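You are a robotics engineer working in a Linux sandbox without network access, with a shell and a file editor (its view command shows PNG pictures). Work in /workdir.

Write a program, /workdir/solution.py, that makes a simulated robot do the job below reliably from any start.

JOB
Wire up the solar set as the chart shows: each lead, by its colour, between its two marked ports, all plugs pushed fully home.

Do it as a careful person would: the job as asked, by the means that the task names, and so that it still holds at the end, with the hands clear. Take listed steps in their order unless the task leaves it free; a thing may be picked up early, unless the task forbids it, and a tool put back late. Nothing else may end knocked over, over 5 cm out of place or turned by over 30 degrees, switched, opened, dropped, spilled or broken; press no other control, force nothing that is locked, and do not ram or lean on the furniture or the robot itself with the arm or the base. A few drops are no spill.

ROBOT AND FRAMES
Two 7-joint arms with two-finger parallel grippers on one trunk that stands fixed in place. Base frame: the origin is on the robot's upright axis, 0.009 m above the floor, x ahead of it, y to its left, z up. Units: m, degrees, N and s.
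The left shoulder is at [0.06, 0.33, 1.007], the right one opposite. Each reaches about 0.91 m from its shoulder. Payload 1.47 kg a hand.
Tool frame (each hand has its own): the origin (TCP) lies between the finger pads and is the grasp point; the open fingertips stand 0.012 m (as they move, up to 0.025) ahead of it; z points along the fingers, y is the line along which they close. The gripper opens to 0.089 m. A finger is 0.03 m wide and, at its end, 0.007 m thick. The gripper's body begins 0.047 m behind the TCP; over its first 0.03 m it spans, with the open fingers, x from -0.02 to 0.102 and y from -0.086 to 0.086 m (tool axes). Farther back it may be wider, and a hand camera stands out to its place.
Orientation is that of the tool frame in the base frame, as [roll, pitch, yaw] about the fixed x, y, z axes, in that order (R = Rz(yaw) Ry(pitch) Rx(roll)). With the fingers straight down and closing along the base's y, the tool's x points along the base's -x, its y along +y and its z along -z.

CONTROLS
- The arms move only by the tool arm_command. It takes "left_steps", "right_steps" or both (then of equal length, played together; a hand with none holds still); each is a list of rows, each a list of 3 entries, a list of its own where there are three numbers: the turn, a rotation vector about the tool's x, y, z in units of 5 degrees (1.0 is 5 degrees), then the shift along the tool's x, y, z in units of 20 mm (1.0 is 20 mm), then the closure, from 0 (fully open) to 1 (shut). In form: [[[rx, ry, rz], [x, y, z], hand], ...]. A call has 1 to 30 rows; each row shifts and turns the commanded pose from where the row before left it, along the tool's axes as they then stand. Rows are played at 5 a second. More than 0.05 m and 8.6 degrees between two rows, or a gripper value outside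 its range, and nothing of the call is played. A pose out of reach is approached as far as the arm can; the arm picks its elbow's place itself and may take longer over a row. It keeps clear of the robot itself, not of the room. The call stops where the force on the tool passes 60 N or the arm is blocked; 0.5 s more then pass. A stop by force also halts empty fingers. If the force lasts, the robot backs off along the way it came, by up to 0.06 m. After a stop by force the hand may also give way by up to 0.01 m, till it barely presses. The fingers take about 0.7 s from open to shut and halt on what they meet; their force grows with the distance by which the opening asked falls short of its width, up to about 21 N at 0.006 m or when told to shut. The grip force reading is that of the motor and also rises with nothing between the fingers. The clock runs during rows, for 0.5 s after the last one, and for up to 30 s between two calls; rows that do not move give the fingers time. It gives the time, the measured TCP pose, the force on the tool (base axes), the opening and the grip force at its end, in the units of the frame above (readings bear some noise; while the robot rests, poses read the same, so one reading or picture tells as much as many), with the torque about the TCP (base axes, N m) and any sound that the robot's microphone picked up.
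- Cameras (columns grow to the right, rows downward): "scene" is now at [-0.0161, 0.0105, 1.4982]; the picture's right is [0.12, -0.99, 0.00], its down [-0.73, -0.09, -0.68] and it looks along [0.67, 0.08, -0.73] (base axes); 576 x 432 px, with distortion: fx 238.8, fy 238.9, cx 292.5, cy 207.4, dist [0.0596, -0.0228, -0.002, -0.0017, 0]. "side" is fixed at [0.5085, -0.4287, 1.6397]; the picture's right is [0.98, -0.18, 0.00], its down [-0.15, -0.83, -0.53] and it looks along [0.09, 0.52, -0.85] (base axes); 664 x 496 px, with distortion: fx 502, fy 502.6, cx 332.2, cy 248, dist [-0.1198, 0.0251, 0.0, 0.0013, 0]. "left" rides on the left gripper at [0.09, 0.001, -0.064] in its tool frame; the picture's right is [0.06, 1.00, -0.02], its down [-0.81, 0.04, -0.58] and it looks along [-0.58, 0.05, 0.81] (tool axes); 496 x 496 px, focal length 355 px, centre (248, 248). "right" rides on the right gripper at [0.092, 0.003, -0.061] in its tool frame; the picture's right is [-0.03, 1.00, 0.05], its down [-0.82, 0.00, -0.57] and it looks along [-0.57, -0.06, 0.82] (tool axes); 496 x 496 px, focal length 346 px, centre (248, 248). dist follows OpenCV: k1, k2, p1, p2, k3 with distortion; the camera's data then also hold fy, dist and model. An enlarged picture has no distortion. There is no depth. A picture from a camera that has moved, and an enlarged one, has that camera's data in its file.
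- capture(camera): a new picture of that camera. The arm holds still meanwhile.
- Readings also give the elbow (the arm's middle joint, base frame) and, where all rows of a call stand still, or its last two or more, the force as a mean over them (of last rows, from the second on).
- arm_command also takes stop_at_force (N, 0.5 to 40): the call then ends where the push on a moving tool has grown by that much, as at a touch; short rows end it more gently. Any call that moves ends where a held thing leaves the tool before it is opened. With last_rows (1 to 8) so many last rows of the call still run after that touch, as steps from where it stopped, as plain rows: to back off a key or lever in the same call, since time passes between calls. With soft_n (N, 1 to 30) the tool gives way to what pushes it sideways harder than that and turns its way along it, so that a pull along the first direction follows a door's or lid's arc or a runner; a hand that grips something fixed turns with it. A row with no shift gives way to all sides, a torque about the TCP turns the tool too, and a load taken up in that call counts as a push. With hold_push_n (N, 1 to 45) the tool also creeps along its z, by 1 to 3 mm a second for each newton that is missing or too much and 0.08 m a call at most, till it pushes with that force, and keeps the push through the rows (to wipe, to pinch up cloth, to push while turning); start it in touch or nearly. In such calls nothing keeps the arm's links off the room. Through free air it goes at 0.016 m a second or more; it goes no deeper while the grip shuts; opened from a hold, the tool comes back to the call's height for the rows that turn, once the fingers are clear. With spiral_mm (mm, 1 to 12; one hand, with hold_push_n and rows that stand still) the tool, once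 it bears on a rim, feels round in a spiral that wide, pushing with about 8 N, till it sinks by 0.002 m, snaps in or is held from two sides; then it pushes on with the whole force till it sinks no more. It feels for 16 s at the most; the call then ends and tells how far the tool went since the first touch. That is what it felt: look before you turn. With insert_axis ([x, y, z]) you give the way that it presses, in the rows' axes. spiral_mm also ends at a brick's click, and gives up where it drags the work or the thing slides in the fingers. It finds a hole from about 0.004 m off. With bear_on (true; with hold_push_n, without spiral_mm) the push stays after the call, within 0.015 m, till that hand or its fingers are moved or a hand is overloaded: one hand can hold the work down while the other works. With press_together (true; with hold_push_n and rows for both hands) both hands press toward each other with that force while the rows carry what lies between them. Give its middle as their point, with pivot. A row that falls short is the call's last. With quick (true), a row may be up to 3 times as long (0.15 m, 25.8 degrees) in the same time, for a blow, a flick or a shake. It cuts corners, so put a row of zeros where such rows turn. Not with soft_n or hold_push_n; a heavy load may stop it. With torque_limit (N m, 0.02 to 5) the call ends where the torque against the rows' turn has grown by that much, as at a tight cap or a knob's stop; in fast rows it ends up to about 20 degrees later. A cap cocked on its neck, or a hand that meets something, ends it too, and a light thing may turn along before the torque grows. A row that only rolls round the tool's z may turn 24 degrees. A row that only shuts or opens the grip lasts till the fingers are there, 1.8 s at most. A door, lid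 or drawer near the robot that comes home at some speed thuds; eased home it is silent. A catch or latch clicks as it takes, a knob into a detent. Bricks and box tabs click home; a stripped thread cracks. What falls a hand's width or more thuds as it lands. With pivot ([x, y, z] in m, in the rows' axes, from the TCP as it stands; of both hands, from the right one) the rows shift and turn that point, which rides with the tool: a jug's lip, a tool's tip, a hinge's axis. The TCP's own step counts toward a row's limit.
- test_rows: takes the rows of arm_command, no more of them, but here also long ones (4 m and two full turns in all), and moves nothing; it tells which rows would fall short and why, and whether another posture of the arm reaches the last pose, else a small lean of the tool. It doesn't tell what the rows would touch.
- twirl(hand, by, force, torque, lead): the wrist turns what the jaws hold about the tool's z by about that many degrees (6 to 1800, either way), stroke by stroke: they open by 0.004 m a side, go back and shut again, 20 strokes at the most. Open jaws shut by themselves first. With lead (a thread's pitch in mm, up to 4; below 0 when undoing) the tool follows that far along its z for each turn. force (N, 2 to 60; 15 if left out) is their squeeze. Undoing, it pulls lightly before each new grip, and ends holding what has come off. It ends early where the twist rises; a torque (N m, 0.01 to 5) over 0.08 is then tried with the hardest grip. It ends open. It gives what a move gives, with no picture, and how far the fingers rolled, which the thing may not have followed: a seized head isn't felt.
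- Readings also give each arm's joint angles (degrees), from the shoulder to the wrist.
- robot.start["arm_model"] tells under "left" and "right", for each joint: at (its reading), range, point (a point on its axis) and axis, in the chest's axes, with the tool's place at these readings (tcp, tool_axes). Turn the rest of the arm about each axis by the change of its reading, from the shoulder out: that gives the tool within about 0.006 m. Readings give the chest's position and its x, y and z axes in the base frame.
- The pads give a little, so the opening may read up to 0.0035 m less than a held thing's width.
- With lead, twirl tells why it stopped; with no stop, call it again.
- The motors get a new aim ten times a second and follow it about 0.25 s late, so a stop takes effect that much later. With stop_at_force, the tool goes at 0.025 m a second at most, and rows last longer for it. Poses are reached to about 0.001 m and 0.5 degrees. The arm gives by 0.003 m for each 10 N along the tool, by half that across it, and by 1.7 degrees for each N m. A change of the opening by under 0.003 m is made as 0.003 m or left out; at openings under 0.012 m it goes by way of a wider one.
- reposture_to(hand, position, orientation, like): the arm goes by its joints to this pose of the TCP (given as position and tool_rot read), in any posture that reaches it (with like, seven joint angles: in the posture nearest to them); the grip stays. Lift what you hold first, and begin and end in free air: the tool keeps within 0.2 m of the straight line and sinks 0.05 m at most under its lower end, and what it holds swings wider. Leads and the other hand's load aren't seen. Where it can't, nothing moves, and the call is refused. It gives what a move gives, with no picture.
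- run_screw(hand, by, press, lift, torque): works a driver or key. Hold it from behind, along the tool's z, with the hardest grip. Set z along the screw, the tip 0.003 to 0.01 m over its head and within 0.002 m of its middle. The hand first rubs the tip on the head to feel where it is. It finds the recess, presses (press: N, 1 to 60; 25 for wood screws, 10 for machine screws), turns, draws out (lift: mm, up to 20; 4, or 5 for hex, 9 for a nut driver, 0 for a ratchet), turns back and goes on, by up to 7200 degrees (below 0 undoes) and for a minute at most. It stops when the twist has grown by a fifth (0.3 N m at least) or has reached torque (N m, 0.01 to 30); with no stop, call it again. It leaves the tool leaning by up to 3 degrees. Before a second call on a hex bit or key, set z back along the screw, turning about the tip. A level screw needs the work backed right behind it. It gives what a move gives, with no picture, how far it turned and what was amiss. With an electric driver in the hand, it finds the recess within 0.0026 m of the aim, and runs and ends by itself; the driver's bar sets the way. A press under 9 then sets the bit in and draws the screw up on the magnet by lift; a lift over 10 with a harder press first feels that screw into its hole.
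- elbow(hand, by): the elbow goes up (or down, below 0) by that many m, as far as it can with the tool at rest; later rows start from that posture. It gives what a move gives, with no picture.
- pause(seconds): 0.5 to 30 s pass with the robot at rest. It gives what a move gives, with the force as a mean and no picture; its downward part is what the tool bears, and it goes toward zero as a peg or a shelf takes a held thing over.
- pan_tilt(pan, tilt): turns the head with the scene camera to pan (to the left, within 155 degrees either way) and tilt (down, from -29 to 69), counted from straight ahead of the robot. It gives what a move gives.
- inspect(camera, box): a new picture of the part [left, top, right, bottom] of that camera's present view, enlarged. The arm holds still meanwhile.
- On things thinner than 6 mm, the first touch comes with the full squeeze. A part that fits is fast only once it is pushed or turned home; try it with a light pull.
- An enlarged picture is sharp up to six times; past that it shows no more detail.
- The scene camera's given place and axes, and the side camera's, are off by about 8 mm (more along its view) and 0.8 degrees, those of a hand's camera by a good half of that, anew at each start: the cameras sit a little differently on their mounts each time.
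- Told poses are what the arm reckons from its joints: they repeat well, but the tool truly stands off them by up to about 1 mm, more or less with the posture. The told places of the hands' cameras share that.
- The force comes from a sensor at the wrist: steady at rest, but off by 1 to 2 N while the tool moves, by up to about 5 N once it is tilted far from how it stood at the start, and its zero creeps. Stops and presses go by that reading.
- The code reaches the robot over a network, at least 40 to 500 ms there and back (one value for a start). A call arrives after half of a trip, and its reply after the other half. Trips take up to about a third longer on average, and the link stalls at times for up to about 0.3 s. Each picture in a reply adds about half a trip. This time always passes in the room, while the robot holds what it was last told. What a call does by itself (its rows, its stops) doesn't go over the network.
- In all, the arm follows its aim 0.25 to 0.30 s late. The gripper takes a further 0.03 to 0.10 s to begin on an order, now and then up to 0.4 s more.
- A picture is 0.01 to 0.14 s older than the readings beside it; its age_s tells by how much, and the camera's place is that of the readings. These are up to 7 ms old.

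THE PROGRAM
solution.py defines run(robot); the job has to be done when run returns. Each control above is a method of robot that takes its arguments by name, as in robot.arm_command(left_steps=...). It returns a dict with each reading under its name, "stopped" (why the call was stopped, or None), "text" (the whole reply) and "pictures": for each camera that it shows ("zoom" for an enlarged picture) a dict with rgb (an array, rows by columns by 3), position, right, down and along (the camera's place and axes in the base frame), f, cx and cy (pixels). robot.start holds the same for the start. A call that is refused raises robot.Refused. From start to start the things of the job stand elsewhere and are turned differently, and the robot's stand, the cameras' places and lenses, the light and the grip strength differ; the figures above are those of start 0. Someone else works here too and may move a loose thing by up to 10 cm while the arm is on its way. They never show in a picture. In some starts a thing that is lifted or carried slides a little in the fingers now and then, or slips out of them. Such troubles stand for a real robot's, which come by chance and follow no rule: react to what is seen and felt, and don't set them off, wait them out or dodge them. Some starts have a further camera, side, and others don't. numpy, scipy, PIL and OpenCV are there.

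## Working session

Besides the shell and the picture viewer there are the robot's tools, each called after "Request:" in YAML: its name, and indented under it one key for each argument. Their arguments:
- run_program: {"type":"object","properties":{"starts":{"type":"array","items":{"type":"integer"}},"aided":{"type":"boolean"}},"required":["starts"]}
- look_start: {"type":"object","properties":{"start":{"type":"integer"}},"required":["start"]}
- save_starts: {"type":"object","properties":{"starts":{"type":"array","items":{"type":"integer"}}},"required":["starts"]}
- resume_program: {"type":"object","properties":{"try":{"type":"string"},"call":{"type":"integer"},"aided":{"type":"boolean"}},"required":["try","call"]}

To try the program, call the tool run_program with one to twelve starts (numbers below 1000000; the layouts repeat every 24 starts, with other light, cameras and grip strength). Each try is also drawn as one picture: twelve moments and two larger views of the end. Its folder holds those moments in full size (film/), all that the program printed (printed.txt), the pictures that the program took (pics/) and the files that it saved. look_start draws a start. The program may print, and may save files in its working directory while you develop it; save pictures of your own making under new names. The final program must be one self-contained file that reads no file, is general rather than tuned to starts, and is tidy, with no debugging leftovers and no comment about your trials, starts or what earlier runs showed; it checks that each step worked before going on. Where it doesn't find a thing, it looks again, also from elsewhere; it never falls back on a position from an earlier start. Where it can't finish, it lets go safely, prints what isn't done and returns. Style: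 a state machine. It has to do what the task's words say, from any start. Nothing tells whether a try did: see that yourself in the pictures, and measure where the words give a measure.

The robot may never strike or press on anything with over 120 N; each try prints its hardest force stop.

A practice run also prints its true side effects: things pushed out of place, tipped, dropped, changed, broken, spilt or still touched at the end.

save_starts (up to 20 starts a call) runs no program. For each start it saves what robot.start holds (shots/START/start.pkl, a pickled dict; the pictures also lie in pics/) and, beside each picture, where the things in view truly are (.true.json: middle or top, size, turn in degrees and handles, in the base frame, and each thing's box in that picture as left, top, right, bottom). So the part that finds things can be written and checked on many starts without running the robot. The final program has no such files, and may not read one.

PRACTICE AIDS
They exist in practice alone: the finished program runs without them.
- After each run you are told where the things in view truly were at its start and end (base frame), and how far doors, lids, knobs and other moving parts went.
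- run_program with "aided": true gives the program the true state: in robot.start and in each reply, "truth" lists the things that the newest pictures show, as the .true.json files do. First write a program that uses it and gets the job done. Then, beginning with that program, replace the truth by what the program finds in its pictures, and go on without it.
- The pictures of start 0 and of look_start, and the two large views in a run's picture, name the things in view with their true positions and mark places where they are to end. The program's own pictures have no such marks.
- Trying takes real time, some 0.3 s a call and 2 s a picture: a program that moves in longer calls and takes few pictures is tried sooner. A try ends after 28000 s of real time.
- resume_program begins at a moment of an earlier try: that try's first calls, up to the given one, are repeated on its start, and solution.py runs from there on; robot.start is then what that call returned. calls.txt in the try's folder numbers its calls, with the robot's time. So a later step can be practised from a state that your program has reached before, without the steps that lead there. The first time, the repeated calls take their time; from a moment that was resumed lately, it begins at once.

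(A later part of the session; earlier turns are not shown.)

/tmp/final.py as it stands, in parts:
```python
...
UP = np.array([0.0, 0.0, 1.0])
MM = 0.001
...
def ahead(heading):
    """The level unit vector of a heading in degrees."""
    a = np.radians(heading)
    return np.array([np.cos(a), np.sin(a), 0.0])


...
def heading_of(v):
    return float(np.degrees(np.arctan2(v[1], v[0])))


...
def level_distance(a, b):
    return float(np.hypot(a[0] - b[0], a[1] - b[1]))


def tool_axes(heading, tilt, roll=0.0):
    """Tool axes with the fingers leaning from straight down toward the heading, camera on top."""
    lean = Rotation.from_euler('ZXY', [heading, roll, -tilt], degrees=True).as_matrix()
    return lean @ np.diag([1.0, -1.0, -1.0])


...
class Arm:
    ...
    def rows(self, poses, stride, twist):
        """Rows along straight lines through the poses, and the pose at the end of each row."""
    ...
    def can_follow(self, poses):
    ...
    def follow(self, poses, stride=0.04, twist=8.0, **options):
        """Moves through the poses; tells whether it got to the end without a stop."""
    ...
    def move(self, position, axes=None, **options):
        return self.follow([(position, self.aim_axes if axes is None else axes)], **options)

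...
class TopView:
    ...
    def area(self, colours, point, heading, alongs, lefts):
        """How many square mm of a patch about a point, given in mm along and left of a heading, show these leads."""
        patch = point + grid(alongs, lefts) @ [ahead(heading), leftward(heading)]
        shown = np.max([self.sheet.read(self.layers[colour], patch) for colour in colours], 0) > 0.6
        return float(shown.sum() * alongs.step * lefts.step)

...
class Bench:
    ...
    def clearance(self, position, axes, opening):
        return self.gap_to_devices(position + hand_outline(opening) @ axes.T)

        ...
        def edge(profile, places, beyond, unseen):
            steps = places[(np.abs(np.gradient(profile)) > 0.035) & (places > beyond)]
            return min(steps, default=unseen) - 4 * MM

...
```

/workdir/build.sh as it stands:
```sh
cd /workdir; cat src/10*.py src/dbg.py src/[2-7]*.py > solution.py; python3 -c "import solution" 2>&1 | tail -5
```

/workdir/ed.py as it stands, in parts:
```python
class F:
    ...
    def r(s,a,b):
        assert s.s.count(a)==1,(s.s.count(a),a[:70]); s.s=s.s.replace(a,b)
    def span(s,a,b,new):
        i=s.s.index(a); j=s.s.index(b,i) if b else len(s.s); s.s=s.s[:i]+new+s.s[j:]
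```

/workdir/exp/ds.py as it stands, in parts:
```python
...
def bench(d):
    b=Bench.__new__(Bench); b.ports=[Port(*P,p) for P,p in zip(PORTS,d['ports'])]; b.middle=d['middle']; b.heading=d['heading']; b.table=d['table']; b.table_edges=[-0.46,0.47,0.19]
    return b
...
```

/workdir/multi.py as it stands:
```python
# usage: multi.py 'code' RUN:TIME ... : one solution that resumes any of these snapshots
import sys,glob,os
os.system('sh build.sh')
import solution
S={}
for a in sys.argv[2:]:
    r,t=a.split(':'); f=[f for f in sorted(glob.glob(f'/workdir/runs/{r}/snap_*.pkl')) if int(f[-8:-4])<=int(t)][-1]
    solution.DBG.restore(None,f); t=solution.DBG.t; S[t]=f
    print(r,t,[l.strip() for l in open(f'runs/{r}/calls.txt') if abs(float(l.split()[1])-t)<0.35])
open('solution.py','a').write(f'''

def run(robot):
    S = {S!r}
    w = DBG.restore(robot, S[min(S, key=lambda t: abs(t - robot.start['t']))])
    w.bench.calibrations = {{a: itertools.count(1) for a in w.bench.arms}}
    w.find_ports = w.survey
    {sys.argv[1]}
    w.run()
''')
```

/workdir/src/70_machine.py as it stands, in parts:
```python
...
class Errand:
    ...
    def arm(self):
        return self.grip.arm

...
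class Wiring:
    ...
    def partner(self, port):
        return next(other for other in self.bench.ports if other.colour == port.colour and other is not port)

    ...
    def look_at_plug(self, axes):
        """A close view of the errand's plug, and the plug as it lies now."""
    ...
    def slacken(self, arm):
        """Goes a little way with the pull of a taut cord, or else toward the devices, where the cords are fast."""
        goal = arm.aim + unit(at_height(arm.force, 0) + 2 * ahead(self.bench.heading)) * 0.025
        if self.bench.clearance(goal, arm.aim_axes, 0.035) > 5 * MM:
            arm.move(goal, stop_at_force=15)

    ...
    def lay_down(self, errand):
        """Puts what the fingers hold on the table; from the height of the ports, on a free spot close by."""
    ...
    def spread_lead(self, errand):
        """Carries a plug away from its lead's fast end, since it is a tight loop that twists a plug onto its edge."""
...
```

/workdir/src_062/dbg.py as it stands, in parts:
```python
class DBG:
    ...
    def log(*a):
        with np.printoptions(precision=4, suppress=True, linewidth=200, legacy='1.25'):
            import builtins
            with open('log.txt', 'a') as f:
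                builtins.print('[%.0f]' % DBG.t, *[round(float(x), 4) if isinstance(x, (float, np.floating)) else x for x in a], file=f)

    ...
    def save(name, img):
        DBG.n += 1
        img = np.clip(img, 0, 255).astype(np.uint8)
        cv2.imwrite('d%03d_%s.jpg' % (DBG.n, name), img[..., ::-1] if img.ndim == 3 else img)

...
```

```bash
cd /workdir && python3 - <<'E'
from ed import F
with F('32') as f:
    f.r("""    springy: bool = False  ""","""    cramped_at: list = field(default_factory=list)  # places where the fingers found no room beside its plug
    springy: bool = False  """)
with F('60') as f:
    f.r("""range(-28, 33, 3), range(-24, 25, 3))
    return""","""range(-28, 33, 3), range(-24, 25, 3))
    cramped = sum(max(1 - level_distance(plug.middle, place) / 0.06, 0) for place in port.cramped_at[1:])
    return""")
    f.r("""* 150 + crowd / 70
""","""* 150 + crowd / 70 + min(cramped, 3)
""")
with F('70') as f:
    f.r("""                self.crowded.add(errand.port)
""","""                self.crowded.add(errand.port)
                errand.port.cramped_at.append(plug.middle)
""")
    f.r("""        arm.move(arm.aim + UP * 3 * MM)
        if not arm.follow(way, stop_at_force=7):""","""        arm.move(arm.aim + UP * 3 * MM)
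        if looped and self.spread_lead(errand):
            return self.leave_lead
        if not arm.follow(way, stop_at_force=7):""")
    f.r("""        hold = errand.hold
        axes = tool_axes(heading_of(errand.grip.axes[:, 0]), 35)
        if errand.plug:
            view, plug = self.look_at_plug(axes)
""","""        hold, looped = errand.hold, False
        axes = tool_axes(heading_of(errand.grip.axes[:, 0]), 35)
        if errand.plug:
            view, plug = self.look_at_plug(axes)
            looped = errand.port.attempts > 3 and view.loops_back(plug)
            DBG.log('looped', view.loops_back(plug))  # DBG
""")
    f.r('''        """Carries a plug away from its lead's fast end, since it is a tight loop that twists a plug onto its edge."""''',
        '''        """Lays a held plug down far from its lead's fast end, to undo a tight loop; tells whether there was a way."""''')
    f.span("""        if partner.filled and min(bench.clearance(*pose, 0.025) for pose in arm.rows""","""    def tip_over""","""        clearance = min(bench.clearance(*pose, 0.025) for pose in arm.rows(way, 0.02, 10)[1])
        if not (partner.filled and clearance > 0 and arm.can_follow(way)):
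            return False
        DBG.log('spread')  # DBG
        if not arm.follow(way, stop_at_force=5):
            self.slacken(arm)
        self.lay_down(errand)
        return True

""")
E
cat ed.py; grep -n "def spread_lead" -A22 src/70_machine.py; grep -n "def area" -B2 -A12 src/40_leads.py; grep -n "class Plug" -A22 src/40_leads.py; cat src/dbg.py | sed -n 60,115p
```

```text
class F:
    def __init__(s,n):
        import glob; s.p=glob.glob('/workdir/src/%s*.py'%n)[0]; s.s=open(s.p).read()
    def __enter__(s): return s
    def __exit__(s,*a):
        if a[0] is None: open(s.p,'w').write(s.s)
    def r(s,a,b):
        assert s.s.count(a)==1,(s.s.count(a),a[:70]); s.s=s.s.replace(a,b)
    def span(s,a,b,new):
        i=s.s.index(a); j=s.s.index(b,i) if b else len(s.s); s.s=s.s[:i]+new+s.s[j:]
825:    def spread_lead(self, errand):
826-        """Lays a held plug down far from its lead's fast end, to undo a tight loop; tells whether there was a way."""
827-        bench, arm, partner = self.bench, errand.arm, self.partner(errand.port)
828-        side = np.sign(bench.left_of(errand.port.point) - bench.left_of(partner.point))
829-        heel = bench.spot(bench.left_of(errand.port.point) + side * self.dice.uniform(0.05, 0.09), 0.125, 0.02)
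830-        axes = tool_axes(bench.heading + side * self.dice.uniform(70, 110), TILT)
831-        way = [(arm.aim + UP * 0.02, arm.aim_axes), (heel - axes @ HEEL, axes)]
832-        clearance = min(bench.clearance(*pose, 0.025) for pose in arm.rows(way, 0.02, 10)[1])
833-        if not (partner.filled and clearance > 0 and arm.can_follow(way)):
834-            return False
835-        DBG.log('spread')  # DBG
836-        if not arm.follow(way, stop_at_force=5):
837-            self.slacken(arm)
838-        self.lay_down(errand)
839-        return True
840-
841-    def tip_over(self, errand):
842-        """Rolls the hand about a flat plug that it holds on edge, so that the plug will fall onto its face."""
843-        bench, arm = self.bench, errand.arm
844-        pivot, poses = arm.aim + arm.aim_axes @ HEEL, []
845-        for angle in self.dice.permutation([55, -55]):
846-            roll = Rotation.from_rotvec(ahead(heading_of(arm.aim_axes[:, 0])) * angle, degrees=True).as_matrix()
847-            position, axes = pivot + roll @ (arm.aim - pivot), roll @ arm.aim_axes
173-                                for left in (-4.8, -4, 4, 4.8)), along)
174-
175:    def area(self, colours, point, heading, alongs, lefts):
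176-        """How many square mm of a patch about a point, given in mm along and left of a heading, show these leads."""
177-        patch = point + grid(alongs, lefts) @ [ahead(heading), leftward(heading)]
178-        shown = np.max([self.sheet.read(self.layers[colour], patch) for colour in colours], 0) > 0.6
179-        return float(shown.sum() * alongs.step * lefts.step)
180-
181-    def sharpened(self, plug):
182-        """The plug with its pose and size taken from the four edges of its body."""
183-        ink = self.ink(plug.colour)
184-        across = np.arange(4, 13.5, 0.2) * MM
185-        stations = np.arange(-9, 10, 3) * MM
186-        sides = np.array([[side * falling_edge(self.sheet.read(ink, plug.point(station, side * across)), across)
187-                           for side in (1, -1)] for station in stations])
22:class Plug:
23-    colour: str
24-    middle: np.ndarray      # of its body
25-    heading: float          # in which its tip points
26-    score: float = 0.0
27-    width: float = 0.0
28-    length: float = BODY_LENGTH
29-
30-    def point(self, along, left=0.0):
31-        return (self.middle + np.multiply.outer(along, ahead(self.heading))
32-                + np.multiply.outer(left, leftward(self.heading)))
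33-
34-
35-def lead_layers(image, ground, step, black_expected):
36-    """For each colour of lead, how surely (0 to 1) each pixel shows it against the ground.
37-
38-    What is dark beside another lead counts as its shadow, unless the black lead is expected there."""
39-    hue, saturation = hue_and_saturation(image, ground)
40-    brightness = ((image + 2) / (ground + 2)).max(-1)
41-    within = {colour: (hue - low) % 360 < high - low for colour, (low, high) in HUES.items()}
42-    chroma = saturation * brightness - np.where(within['blue'], 0.22, 0.1)      # shadows and gloss are bluish
43-    vivid = np.clip((saturation - 0.2) / 0.2, 0, 1) * np.clip(chroma / 0.08, 0, 1)
44-    layers = {colour: vivid * within[colour] for colour in HUES}
        t = w.bench.robot.capture(camera=w.errand.arm.name if w.errand else 'scene')['truth']
        return t if isinstance(t, list) else t['things']

    @staticmethod
    def mark(tv, plugs):
        im = np.clip(tv.image / np.median(tv.image, (0, 1)) * 150, 0, 255).astype(np.uint8).copy()
        im[cv2.morphologyEx((np.max(list(tv.layers.values()), 0) > 0.6).astype(np.uint8), cv2.MORPH_GRADIENT, np.ones((2, 2))) > 0] = 255
        for p in plugs:
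            cv2.arrowedLine(im, np.int32(tv.sheet.cell(p.point(-p.length / 2))), np.int32(tv.sheet.cell(p.point(p.length / 2))), (255, 0, 255), 1)
        return im

    @staticmethod
    def survey(w):
        DBG.save('survey', DBG.mark(w.view, sum(w.loose.values(), [])))
        DBG.log('pic', DBG.n)

    @staticmethod
    def snapshot(w):
        import pickle
        class P(pickle.Pickler):
            def persistent_id(self, o):
                if o is w.bench.robot: return 'robot'
                if isinstance(o, type) and o.__module__ == DBG.__module__: return 'cls ' + o.__name__
                if isinstance(o, np.ndarray) and o.size > 20000: return 'none'
        with open('snap_%04d.pkl' % DBG.t, 'wb') as f: P(f).dump((w, DBG.t))

    @staticmethod
    def restore(robot, path):
        import pickle
        class U(pickle.Unpickler):
            def persistent_load(self, k):
                return robot if k == 'robot' else None if k == 'none' else globals()[k[4:]]
        w = Wiring.__new__(Wiring)
        old, DBG.t = U(open(path, 'rb')).load()
        return old

    @staticmethod
    def near(w, view, plugs):
        DBG.save('near', DBG.mark(view, plugs))

    @staticmethod
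    def inhand(w, tag):
        e = w.errand; arm = e.arm
        sh = arm.position + arm.axes @ e.shoulder
        if tag == 'left': sh = e.port.as_seen_by[arm]
        T = [t for t in DBG.truth(w) if t['name'] == e.port.colour + ' plug']
        if T:
            t = min(T, key=lambda t: np.linalg.norm(t['centre'] - sh))
            h = heading_of(arm.axes[:, 2]); d = np.array(t['centre']) - sh
            DBG.log('TRUE', tag, np.array([d @ ahead(h), d @ leftward(h), d[2]]).round(4) * 1000, 'yaw %.0f' % wrap(t['yaw'] + 90 - h), 'tilt', t['tilt'], t['size'] if tag == 'shut' else '')

    @staticmethod
    def end(w):
        import time
        DBG.log('END', [p.attempts for p in w.bench.ports], [int(p.home) for p in w.bench.ports], time.process_time())
        DBG.dump('ports', dict(heading=w.bench.heading, ports=[(str(p), p.colour, p.point, p.filled) for p in w.bench.ports]))
```

```bash
cd /workdir && python3 - <<'E'
from ed import F
with F('40') as f:
    f.r("""    def sharpened(self, plug):""",'''    def loops_back(self, plug):
        """Whether a plug's own cord passes close by its body or its tip."""
        return sum(self.area([plug.colour], plug.middle, plug.heading, range(-15, 40), side)
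                   for side in (range(-27, -14), range(15, 28))) > 25

    def sharpened(self, plug):''')
E
python3 multi.py '[setattr(p, "cramped_at", []) for p in w.bench.ports]' 063_start161:1430 063_start160:1160 2>&1 | tail
```

```text
063_start161 1427.8 ['1102 1427.8 s arm_command']
063_start160 1151.3 ['984 1151.3 s pause', '985 1151.4 s inspect']
```

Request:
resume_program:
  try: "063_start161"
  call: 1102

```text
start 161: the program ran to its end; ended at 1693 s after 221 calls; force stops 0; side effects: none; picture: runs/064_start161/film.png
truly, at the start (base frame, m): yellow lead middle [0.566, 0.349, 0.744]; yellow plug middle [0.622, 0.481, 0.747], turned -30.0 degrees; yellow plug middle [0.559, 0.207, 0.747], turned -167.0 degrees; red lead middle [0.621, 0.3, 0.744]; red plug middle [0.678, 0.433, 0.747], turned -27.0 degrees; red plug middle [0.581, 0.16, 0.747], turned 166.0 degrees; blue lead middle [0.664, -0.05, 0.744]; blue plug middle [0.656, 0.229, 0.747], turned 3.0 degrees; blue plug middle [0.574, -0.286, 0.747], turned 121.0 degrees; green lead middle [0.641, -0.168, 0.743]; green plug middle [0.565, 0.009, 0.747], turned 36.0 degrees; green plug middle [0.681, -0.362, 0.747], turned -168.0 degrees; black lead middle [0.649, -0.092, 0.745]; black plug middle [0.709, 0.042, 0.745], turned -14.0 degrees; black plug middle [0.58, -0.219, 0.746], turned 180.0 degrees
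truly, at the end (base frame, m): yellow lead middle [0.671, 0.365, 0.794]; yellow plug middle [0.73, 0.445, 0.779], turned -73.0 degrees; yellow plug middle [0.721, 0.303, 0.779], turned -91.0 degrees; red lead middle [0.664, 0.238, 0.781]; red plug middle [0.718, 0.247, 0.779], turned -96.0 degrees; red plug middle [0.714, 0.152, 0.779], turned -96.0 degrees; blue lead middle [0.606, -0.093, 0.757]; blue plug middle [0.712, 0.1, 0.779], turned -93.0 degrees; blue plug middle [0.689, -0.309, 0.779], turned -94.0 degrees; green lead middle [0.618, -0.075, 0.76]; green plug middle [0.709, 0.05, 0.779], turned -93.0 degrees; green plug middle [0.695, -0.199, 0.779], turned -93.0 degrees; black lead middle [0.621, -0.044, 0.768]; black plug middle [0.706, 0.0, 0.779], turned -94.0 degrees; black plug middle [0.693, -0.1, 0.784], turned -92.0 degrees
```

```bash
cd /workdir && cut -c1-170 runs/064_start161/log.txt | grep -v "^\[[0-9]*\] >> \(choose\|survey\|next_check\)" | head -60; cat > /tmp/mont.py <<'E'
import sys,glob
from PIL import Image, ImageDraw
fs=sorted(glob.glob(f'/workdir/runs/{sys.argv[1]}/d*.jpg'))
if len(sys.argv)>4: fs=[f for f in fs if sys.argv[4] in f]
fs=fs[int(sys.argv[2]):int(sys.argv[3])]
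H=170 if len(sys.argv)>4 else 260
out=Image.new('RGB',(3*660,-(-len(fs)//3)*H))
for k,f in enumerate(fs):
    i=Image.open(f); i.thumbnail((660,H)); out.paste(i,((k%3)*660,(k//3)*H)); ImageDraw.Draw(out).text(((k%3)*660+3,(k//3)*H+150),f[-15:],fill='red')
out.save('/tmp/m.png')
E
python3 /tmp/mont.py 064_start161 0 9
```

```text
[1448] pic 1
[1448] choose [('yellow', 'OUT', 'l', 'T', 0.4)]
[1448] >> measure_port 
[1448] >> take_plug ('SOLAR PANEL OUT', 'left')
[1466] touch -0.0999 0.7412 [-0.4  0.7 -0.4] True
[1469] hold 3.3 0.012 0.8178 2
[1474] hold 0.45 0.0117 0.5253 0
[1474] width 0.0117 0.0125 0.0249 0.97 [-0.5  1.  -1.2] 1.2542 0.0 False
[1474] >> carry_plug 
[1484] hold -0.0 0.0117 0.8253 0
[1484] >> line_up 
[1484] aside round -0.2 1.06 0.8253
[1484] >> push_plug 
[1500] push [-23.2  -0.7  -0.4] []
[1502] rock 8 0 6.045
[1506] push [-12.9   0.1   1.1] ['heard: snap']
[1508] pushed -1.2195 ['heard: snap']
[1515] >> check_plug 
[1519] gap SOLAR PANEL OUT True 143.0 1.6328 True
[1519] >> press_plug 
[1529] boot 0.012 [0.3 0.3 0.5]
[1537] push [-30.    0.9  -1. ] []
[1539] pressed [ 0.2372 -0.5299 -0.7557] []
[1546] >> check_plug 
[1557] gap SOLAR PANEL OUT True 143.0 1.299 False
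[1565] pic 5
[1565] choose []
[1565] >> check_plug 
[1580] gap CHARGE CONTROLLER SOLAR True 141.0 0.6052 False
[1580] >> check_plug 
[1590] gap CHARGE CONTROLLER BATTERY True 138.0 -0.0969 False
[1590] >> check_plug 
[1602] gap HOUSE BATTERY CHARGE True 138.0 -0.3477 False
[1602] >> check_plug 
[1613] gap HOUSE BATTERY FAN True 141.0 0.0783 False
[1613] >> check_plug 
[1624] gap HOUSE BATTERY USB True 140.0 -0.1115 False
[1624] >> check_plug 
[1624] test_rows left hand would fall short: row 3 (row 3: the arm is stretched; short by 0.01 m and 0.0 degrees; another posture of the arm reaches the last pose)
[1643] gap WEATHER RADIO POWER True 142.0 0.1952 False
[1643] >> check_plug 
[1662] gap HOUSE BATTERY LAMP True 140.0 -0.0618 False
[1662] >> check_plug 
[1673] gap CAMP LANTERN POWER True 140.0 0.1071 False
[1673] >> check_plug 
[1684] gap CABIN FAN POWER True 140.0 0.2111 False
[1692] pic 15
[1692] choose []
[1692] >> finish 
[1692] END [8, 1, 1, 1, 1, 1, 2, 2, 2, 1] [1, 1, 1, 1, 1, 1, 1, 1, 1, 1] 5.8986
```

View /tmp/m.png

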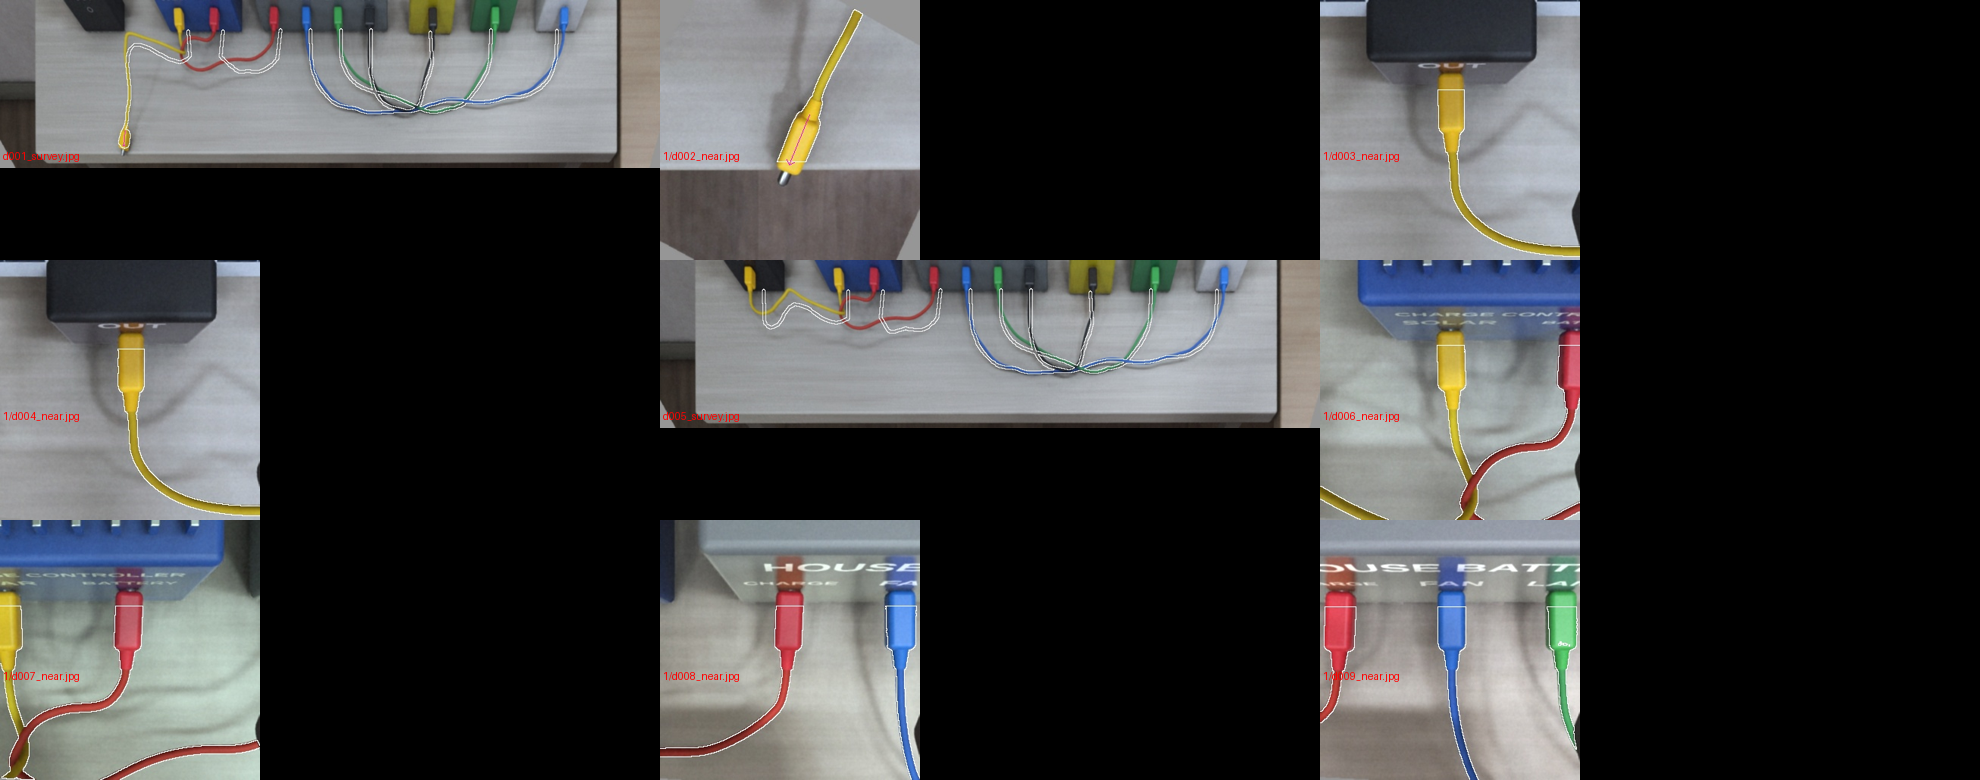

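Request:
resume_program:
  try: "063_start160"
  call: 984

```text
start 160: the program ran to its end; ended at 2347 s after 1049 calls; force stops 0; side effects: none; picture: runs/065_start160/film.png
truly, at the start (base frame, m): yellow lead middle [0.684, 0.126, 0.741]; yellow plug middle [0.699, 0.27, 0.744], turned -6.0 degrees; yellow plug middle [0.669, -0.019, 0.744], turned 174.0 degrees; red lead middle [0.586, 0.079, 0.743]; red plug middle [0.655, 0.191, 0.744], turned -47.0 degrees; red plug middle [0.576, -0.059, 0.744], turned -172.0 degrees; blue lead middle [0.614, -0.01, 0.741]; blue plug middle [0.556, 0.263, 0.744], turned 26.0 degrees; blue plug middle [0.592, -0.286, 0.744], turned 160.0 degrees; green lead middle [0.529, -0.308, 0.741]; green plug middle [0.575, -0.113, 0.744], turned -13.0 degrees; green plug middle [0.483, -0.503, 0.744], turned 167.0 degrees; black lead middle [0.637, -0.26, 0.741]; black plug middle [0.656, -0.112, 0.742], turned -11.0 degrees; black plug middle [0.616, -0.403, 0.743], turned 147.0 degrees
truly, at the end (base frame, m): yellow lead middle [0.638, 0.221, 0.767]; yellow plug middle [0.713, 0.273, 0.777], turned -96.0 degrees; yellow plug middle [0.698, 0.133, 0.777], turned -96.0 degrees; red lead middle [0.614, 0.038, 0.78]; red plug middle [0.692, 0.075, 0.777], turned -96.0 degrees; red plug middle [0.683, -0.019, 0.778], turned 2.0 degrees; blue lead middle [0.556, -0.255, 0.753]; blue plug middle [0.679, -0.07, 0.777], turned -96.0 degrees; blue plug middle [0.637, -0.478, 0.777], turned -96.0 degrees; green lead middle [0.577, -0.238, 0.757]; green plug middle [0.673, -0.12, 0.777], turned -95.0 degrees; green plug middle [0.648, -0.368, 0.777], turned -96.0 degrees; black lead middle [0.582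, -0.222, 0.771]; black plug middle [0.668, -0.17, 0.777], turned -97.0 degrees; black plug middle [0.652, -0.269, 0.781], turned -95.0 degrees
```

```bash
cd /workdir && python3 tale.py 065; grep "drag [a-z]* [TF]\|looped\|spread\|\] crowd" runs/065_start160/log.txt | cut -c1-150; python3 /tmp/mont.py 065_start160 0 24 survey
```

```text
160: 0Tlam!room 1dlam.gre!missed 2dlam.gre!missed 3Tlan 4Tfan2 5Tlam!room 6dlam.gre 7Tlam 8Tfan {m} PRESS 9dsol.yel 10Tsol rim5!into 11Tsol!room 12dsol.yel 13Tsol!room 14dsol.yel 15Tsol!width 16Tsol PRESS 18dcha.red 19dcha.red 20Tcha ROCK
[1168] crowd 82.0
[1183] drag green False False [-0.0846  0.1251  0.006 ] [0.0054 0.0932 0.006 ] turn 0 skew 0 tilt 40 crowd 86
[1217] drag green False False [-0.1026  0.1281  0.006 ] [-0.0126  0.1129  0.006 ] turn 0 skew 20 tilt 40 crowd 44
[1386] crowd 65.0
[1398] drag green False False [-0.0928  0.1541  0.006 ] [-0.0628  0.1143  0.006 ] turn 0 skew 0 tilt 20 crowd 0
[1621] drag yellow False False [0.2056 0.1183 0.006 ] [0.2656 0.1592 0.006 ] turn 0 skew 0 tilt 20 crowd 0
[1766] crowd 70.0
[1779] drag yellow False False [0.2357 0.0955 0.006 ] [0.2657 0.0846 0.006 ] turn 0 skew -45 tilt 45 crowd 0
[1816] crowd 70.0
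[1829] drag yellow False False [0.2926 0.1195 0.006 ] [0.3526 0.0747 0.006 ] turn 0 skew 0 tilt 20 crowd 0
[2101] drag red False False [0.2215 0.1707 0.006 ] [0.1015 0.1148 0.006 ] turn -35 skew 0 tilt 20 crowd 0
[2141] drag red False False [0.1041 0.179  0.006 ] [0.0441 0.1128 0.006 ] turn 35 skew 0 tilt 20 crowd 0
```

View /tmp/m.png

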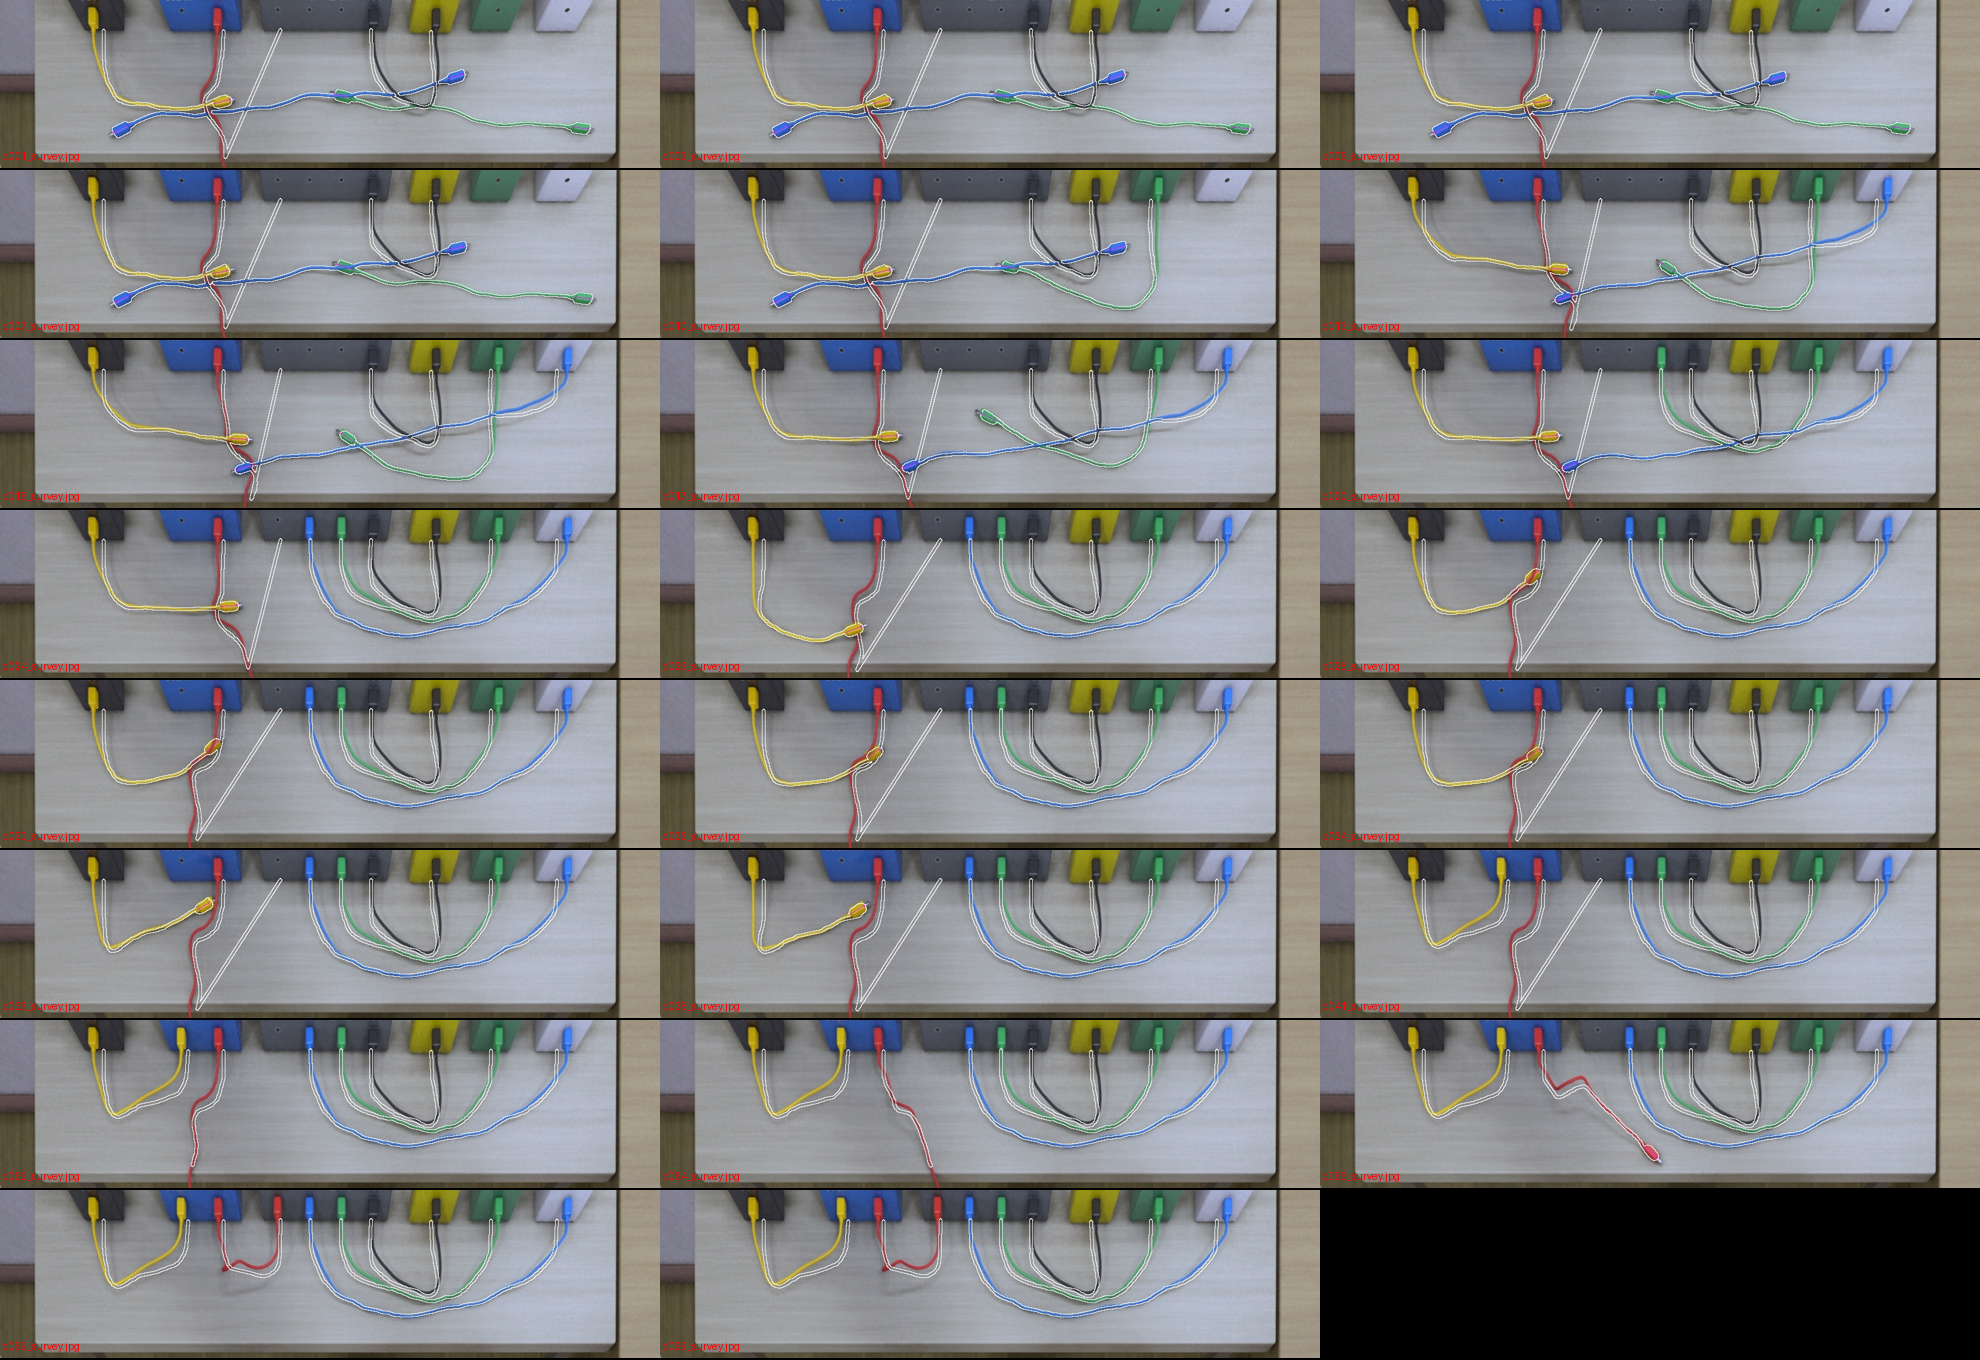

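```bash
cd /workdir && python3 - <<'E'
from ed import F
with F('70') as f:
    f.r("""        if looped and self.spread_lead(errand):""","""        if looped and ahead(heading) @ grip.axes[:, 0] > 0 and self.spread_lead(errand):""")
E
python3 multi.py '[setattr(p, "cramped_at", []) for p in w.bench.ports]; w.crowded |= set(w.bench.ports); [c for c in globals().values() if hasattr(c, "loops_back")][0].loops_back = lambda s, p: True' 063_start161:1590 2>&1 | tail -3; grep -n "def tool_axes" -A8 src/*.py
```

```text
063_start161 1583.9 ['1220 1583.9 s pause', '1221 1584.0 s inspect']
src/10_geometry.py:60:def tool_axes(heading, tilt, roll=0.0):
src/10_geometry.py-61-    """Tool axes with the fingers leaning from straight down toward the heading, camera on top."""
src/10_geometry.py-62-    lean = Rotation.from_euler('ZXY', [heading, roll, -tilt], degrees=True).as_matrix()
src/10_geometry.py-63-    return lean @ np.diag([1.0, -1.0, -1.0])
src/10_geometry.py-64-
src/10_geometry.py-65-
src/10_geometry.py-66-def turn_between(a, b):
src/10_geometry.py-67-    """The rotation vector in degrees, in the axes a, that turns the axes a into the axes b."""
src/10_geometry.py-68-    return Rotation.from_matrix(a.T @ b).as_rotvec(degrees=True)
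```

```bash
cd /workdir && python3 multi.py '[setattr(p, "cramped_at", []) for p in w.bench.ports]; w.crowded |= set(w.bench.ports); [c for c in globals().values() if hasattr(c, "loops_back")][0].loops_back = lambda s, p: True' 063_start161:1430 2>&1 | tail -3; grep -n "looped" src/70_machine.py
```

```text
063_start161 1427.8 ['1102 1427.8 s arm_command']
378:        hold, looped = errand.hold, False
382:            looped = errand.port.attempts > 3 and view.loops_back(plug)
383:            DBG.log('looped', view.loops_back(plug))  # DBG
418:        if looped and ahead(heading) @ grip.axes[:, 0] > 0 and self.spread_lead(errand):
```

Request:
resume_program:
  try: "063_start161"
  call: 1102

```text
start 161: the program ran to its end; ended at 1699 s after 220 calls; force stops 0; side effects: none; picture: runs/066_start161/film.png
truly, at the start (base frame, m): yellow lead middle [0.566, 0.349, 0.744]; yellow plug middle [0.622, 0.481, 0.747], turned -30.0 degrees; yellow plug middle [0.559, 0.207, 0.747], turned -167.0 degrees; red lead middle [0.621, 0.3, 0.744]; red plug middle [0.678, 0.433, 0.747], turned -27.0 degrees; red plug middle [0.581, 0.16, 0.747], turned 166.0 degrees; blue lead middle [0.664, -0.05, 0.744]; blue plug middle [0.656, 0.229, 0.747], turned 3.0 degrees; blue plug middle [0.574, -0.286, 0.747], turned 121.0 degrees; green lead middle [0.641, -0.168, 0.743]; green plug middle [0.565, 0.009, 0.747], turned 36.0 degrees; green plug middle [0.681, -0.362, 0.747], turned -168.0 degrees; black lead middle [0.649, -0.092, 0.745]; black plug middle [0.709, 0.042, 0.745], turned -14.0 degrees; black plug middle [0.58, -0.219, 0.746], turned 180.0 degrees
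truly, at the end (base frame, m): yellow lead middle [0.662, 0.366, 0.792]; yellow plug middle [0.73, 0.444, 0.78], turned -51.0 degrees; yellow plug middle [0.721, 0.304, 0.779], turned -92.0 degrees; red lead middle [0.664, 0.238, 0.78]; red plug middle [0.718, 0.247, 0.779], turned -96.0 degrees; red plug middle [0.714, 0.152, 0.779], turned -96.0 degrees; blue lead middle [0.606, -0.093, 0.757]; blue plug middle [0.712, 0.1, 0.779], turned -93.0 degrees; blue plug middle [0.689, -0.309, 0.779], turned -94.0 degrees; green lead middle [0.618, -0.075, 0.76]; green plug middle [0.709, 0.05, 0.779], turned -93.0 degrees; green plug middle [0.695, -0.199, 0.779], turned -93.0 degrees; black lead middle [0.621, -0.044, 0.768]; black plug middle [0.706, 0.0, 0.779], turned -94.0 degrees; black plug middle [0.693, -0.1, 0.784], turned -92.0 degrees
```

```bash
cd /workdir && python3 tale.py 066; cut -c1-170 runs/066_start161/log.txt | grep -v "^\[[0-9]*\] >> \(choose\|survey\|next_check\)" | head -24; python3 /tmp/mont.py 066_start161 0 6
```

```text
161: 0dout.yel 1Tout
[1448] pic 1
[1448] choose [('yellow', 'OUT', 'l', 'P', 8.9), ('yellow', 'OUT', 'l', 'yel', 9.5), ('yellow', 'OUT', 'l', 'yel', 8.5)]
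[1448] >> drag_lead ('SOLAR PANEL OUT', 'left')
[1457] drag yellow False False [0.3258 0.1575 0.006 ] [0.2658 0.1441 0.006 ] turn -35 skew 0 tilt 20 crowd 0
[1470] touch 0.4465 0.7418 [0.6 0.  0.3] True
[1472] drag width 0.0023 [0.6 0.2 0.2]
[1476] overbend 90
[1485] >> leave_lead 
[1499] pic 3
[1499] choose [('yellow', 'OUT', 'l', 'T', -1.1)]
[1499] >> measure_port 
[1499] >> take_plug ('SOLAR PANEL OUT', 'left')
[1519] touch 0.0506 0.7414 [-0.7  0.7 -0.2] True
[1522] hold 2.55 0.012 0.7091 0
[1527] hold 0.75 0.012 0.4125 0
[1527] width 0.012 0.0154 0.026 1.0 [-0.5  0.4 -0.6] 0.0 0.0 False
[1527] >> carry_plug 
[1538] hold -0.0 0.0117 0.8625 0
[1538] >> line_up 
[1538] aside round -0.18 1.86 0.8625
[1538] >> push_plug 
[1552] push [-11.3   0.7   4.8] ['heard: snap']
[1553] pushed -0.5518 ['heard: snap']
[1560] >> check_plug 
```

View /tmp/m.png

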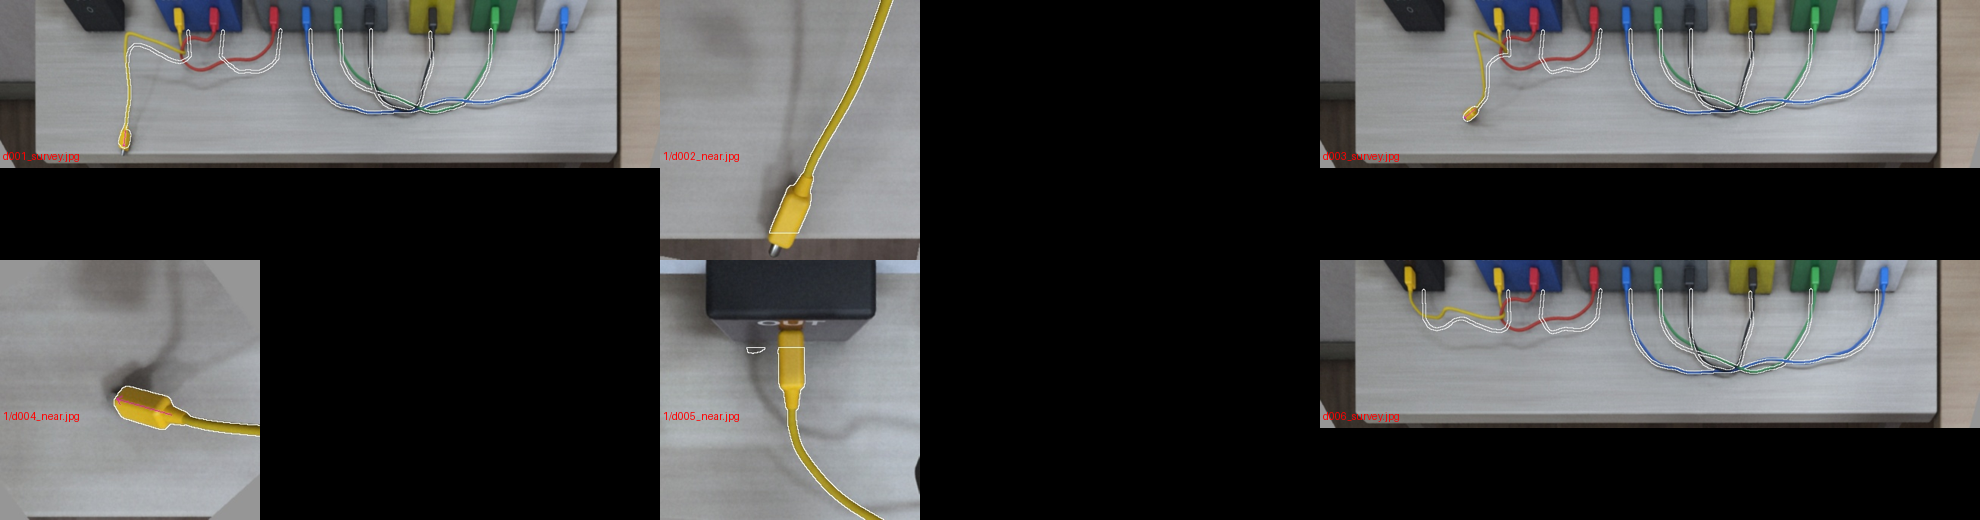

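```bash
cd /workdir && python3 multi.py '[setattr(p, "cramped_at", []) for p in w.bench.ports]; w.crowded |= set(w.bench.ports); [c for c in globals().values() if hasattr(c, "loops_back")][0].loops_back = lambda s, p: True; old = Wiring.drag_errands; Wiring.drag_errands = lambda s, *a: [e for e in old(s, *a) if e.plug] or old(s, *a)' 063_start161:1430 2>&1 | tail -3
```

```text
063_start161 1427.8 ['1102 1427.8 s arm_command']
```

Request:
resume_program:
  try: "063_start161"
  call: 1102

```text
start 161: the program ran to its end; ended at 2119 s after 508 calls; force stops 0; side effects: none; picture: runs/067_start161/film.png
truly, at the start (base frame, m): yellow lead middle [0.566, 0.349, 0.744]; yellow plug middle [0.622, 0.481, 0.747], turned -30.0 degrees; yellow plug middle [0.559, 0.207, 0.747], turned -167.0 degrees; red lead middle [0.621, 0.3, 0.744]; red plug middle [0.678, 0.433, 0.747], turned -27.0 degrees; red plug middle [0.581, 0.16, 0.747], turned 166.0 degrees; blue lead middle [0.664, -0.05, 0.744]; blue plug middle [0.656, 0.229, 0.747], turned 3.0 degrees; blue plug middle [0.574, -0.286, 0.747], turned 121.0 degrees; green lead middle [0.641, -0.168, 0.743]; green plug middle [0.565, 0.009, 0.747], turned 36.0 degrees; green plug middle [0.681, -0.362, 0.747], turned -168.0 degrees; black lead middle [0.649, -0.092, 0.745]; black plug middle [0.709, 0.042, 0.745], turned -14.0 degrees; black plug middle [0.58, -0.219, 0.746], turned 180.0 degrees
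truly, at the end (base frame, m): yellow lead middle [0.647, 0.362, 0.77]; yellow plug middle [0.581, 0.385, 0.749], turned -144.0 degrees; yellow plug middle [0.721, 0.303, 0.779], turned -91.0 degrees; red lead middle [0.68, 0.244, 0.776]; red plug middle [0.719, 0.246, 0.78], turned -93.0 degrees; red plug middle [0.714, 0.152, 0.779], turned -96.0 degrees; blue lead middle [0.606, -0.093, 0.757]; blue plug middle [0.712, 0.1, 0.779], turned -93.0 degrees; blue plug middle [0.689, -0.309, 0.779], turned -94.0 degrees; green lead middle [0.618, -0.075, 0.76]; green plug middle [0.709, 0.05, 0.779], turned -93.0 degrees; green plug middle [0.695, -0.199, 0.779], turned -93.0 degrees; black lead middle [0.621, -0.044, 0.768]; black plug middle [0.706, 0.0, 0.779], turned -94.0 degrees; black plug middle [0.693, -0.1, 0.784], turned -92.0 degrees
Not done: no plug is home in SOLAR PANEL OUT
```

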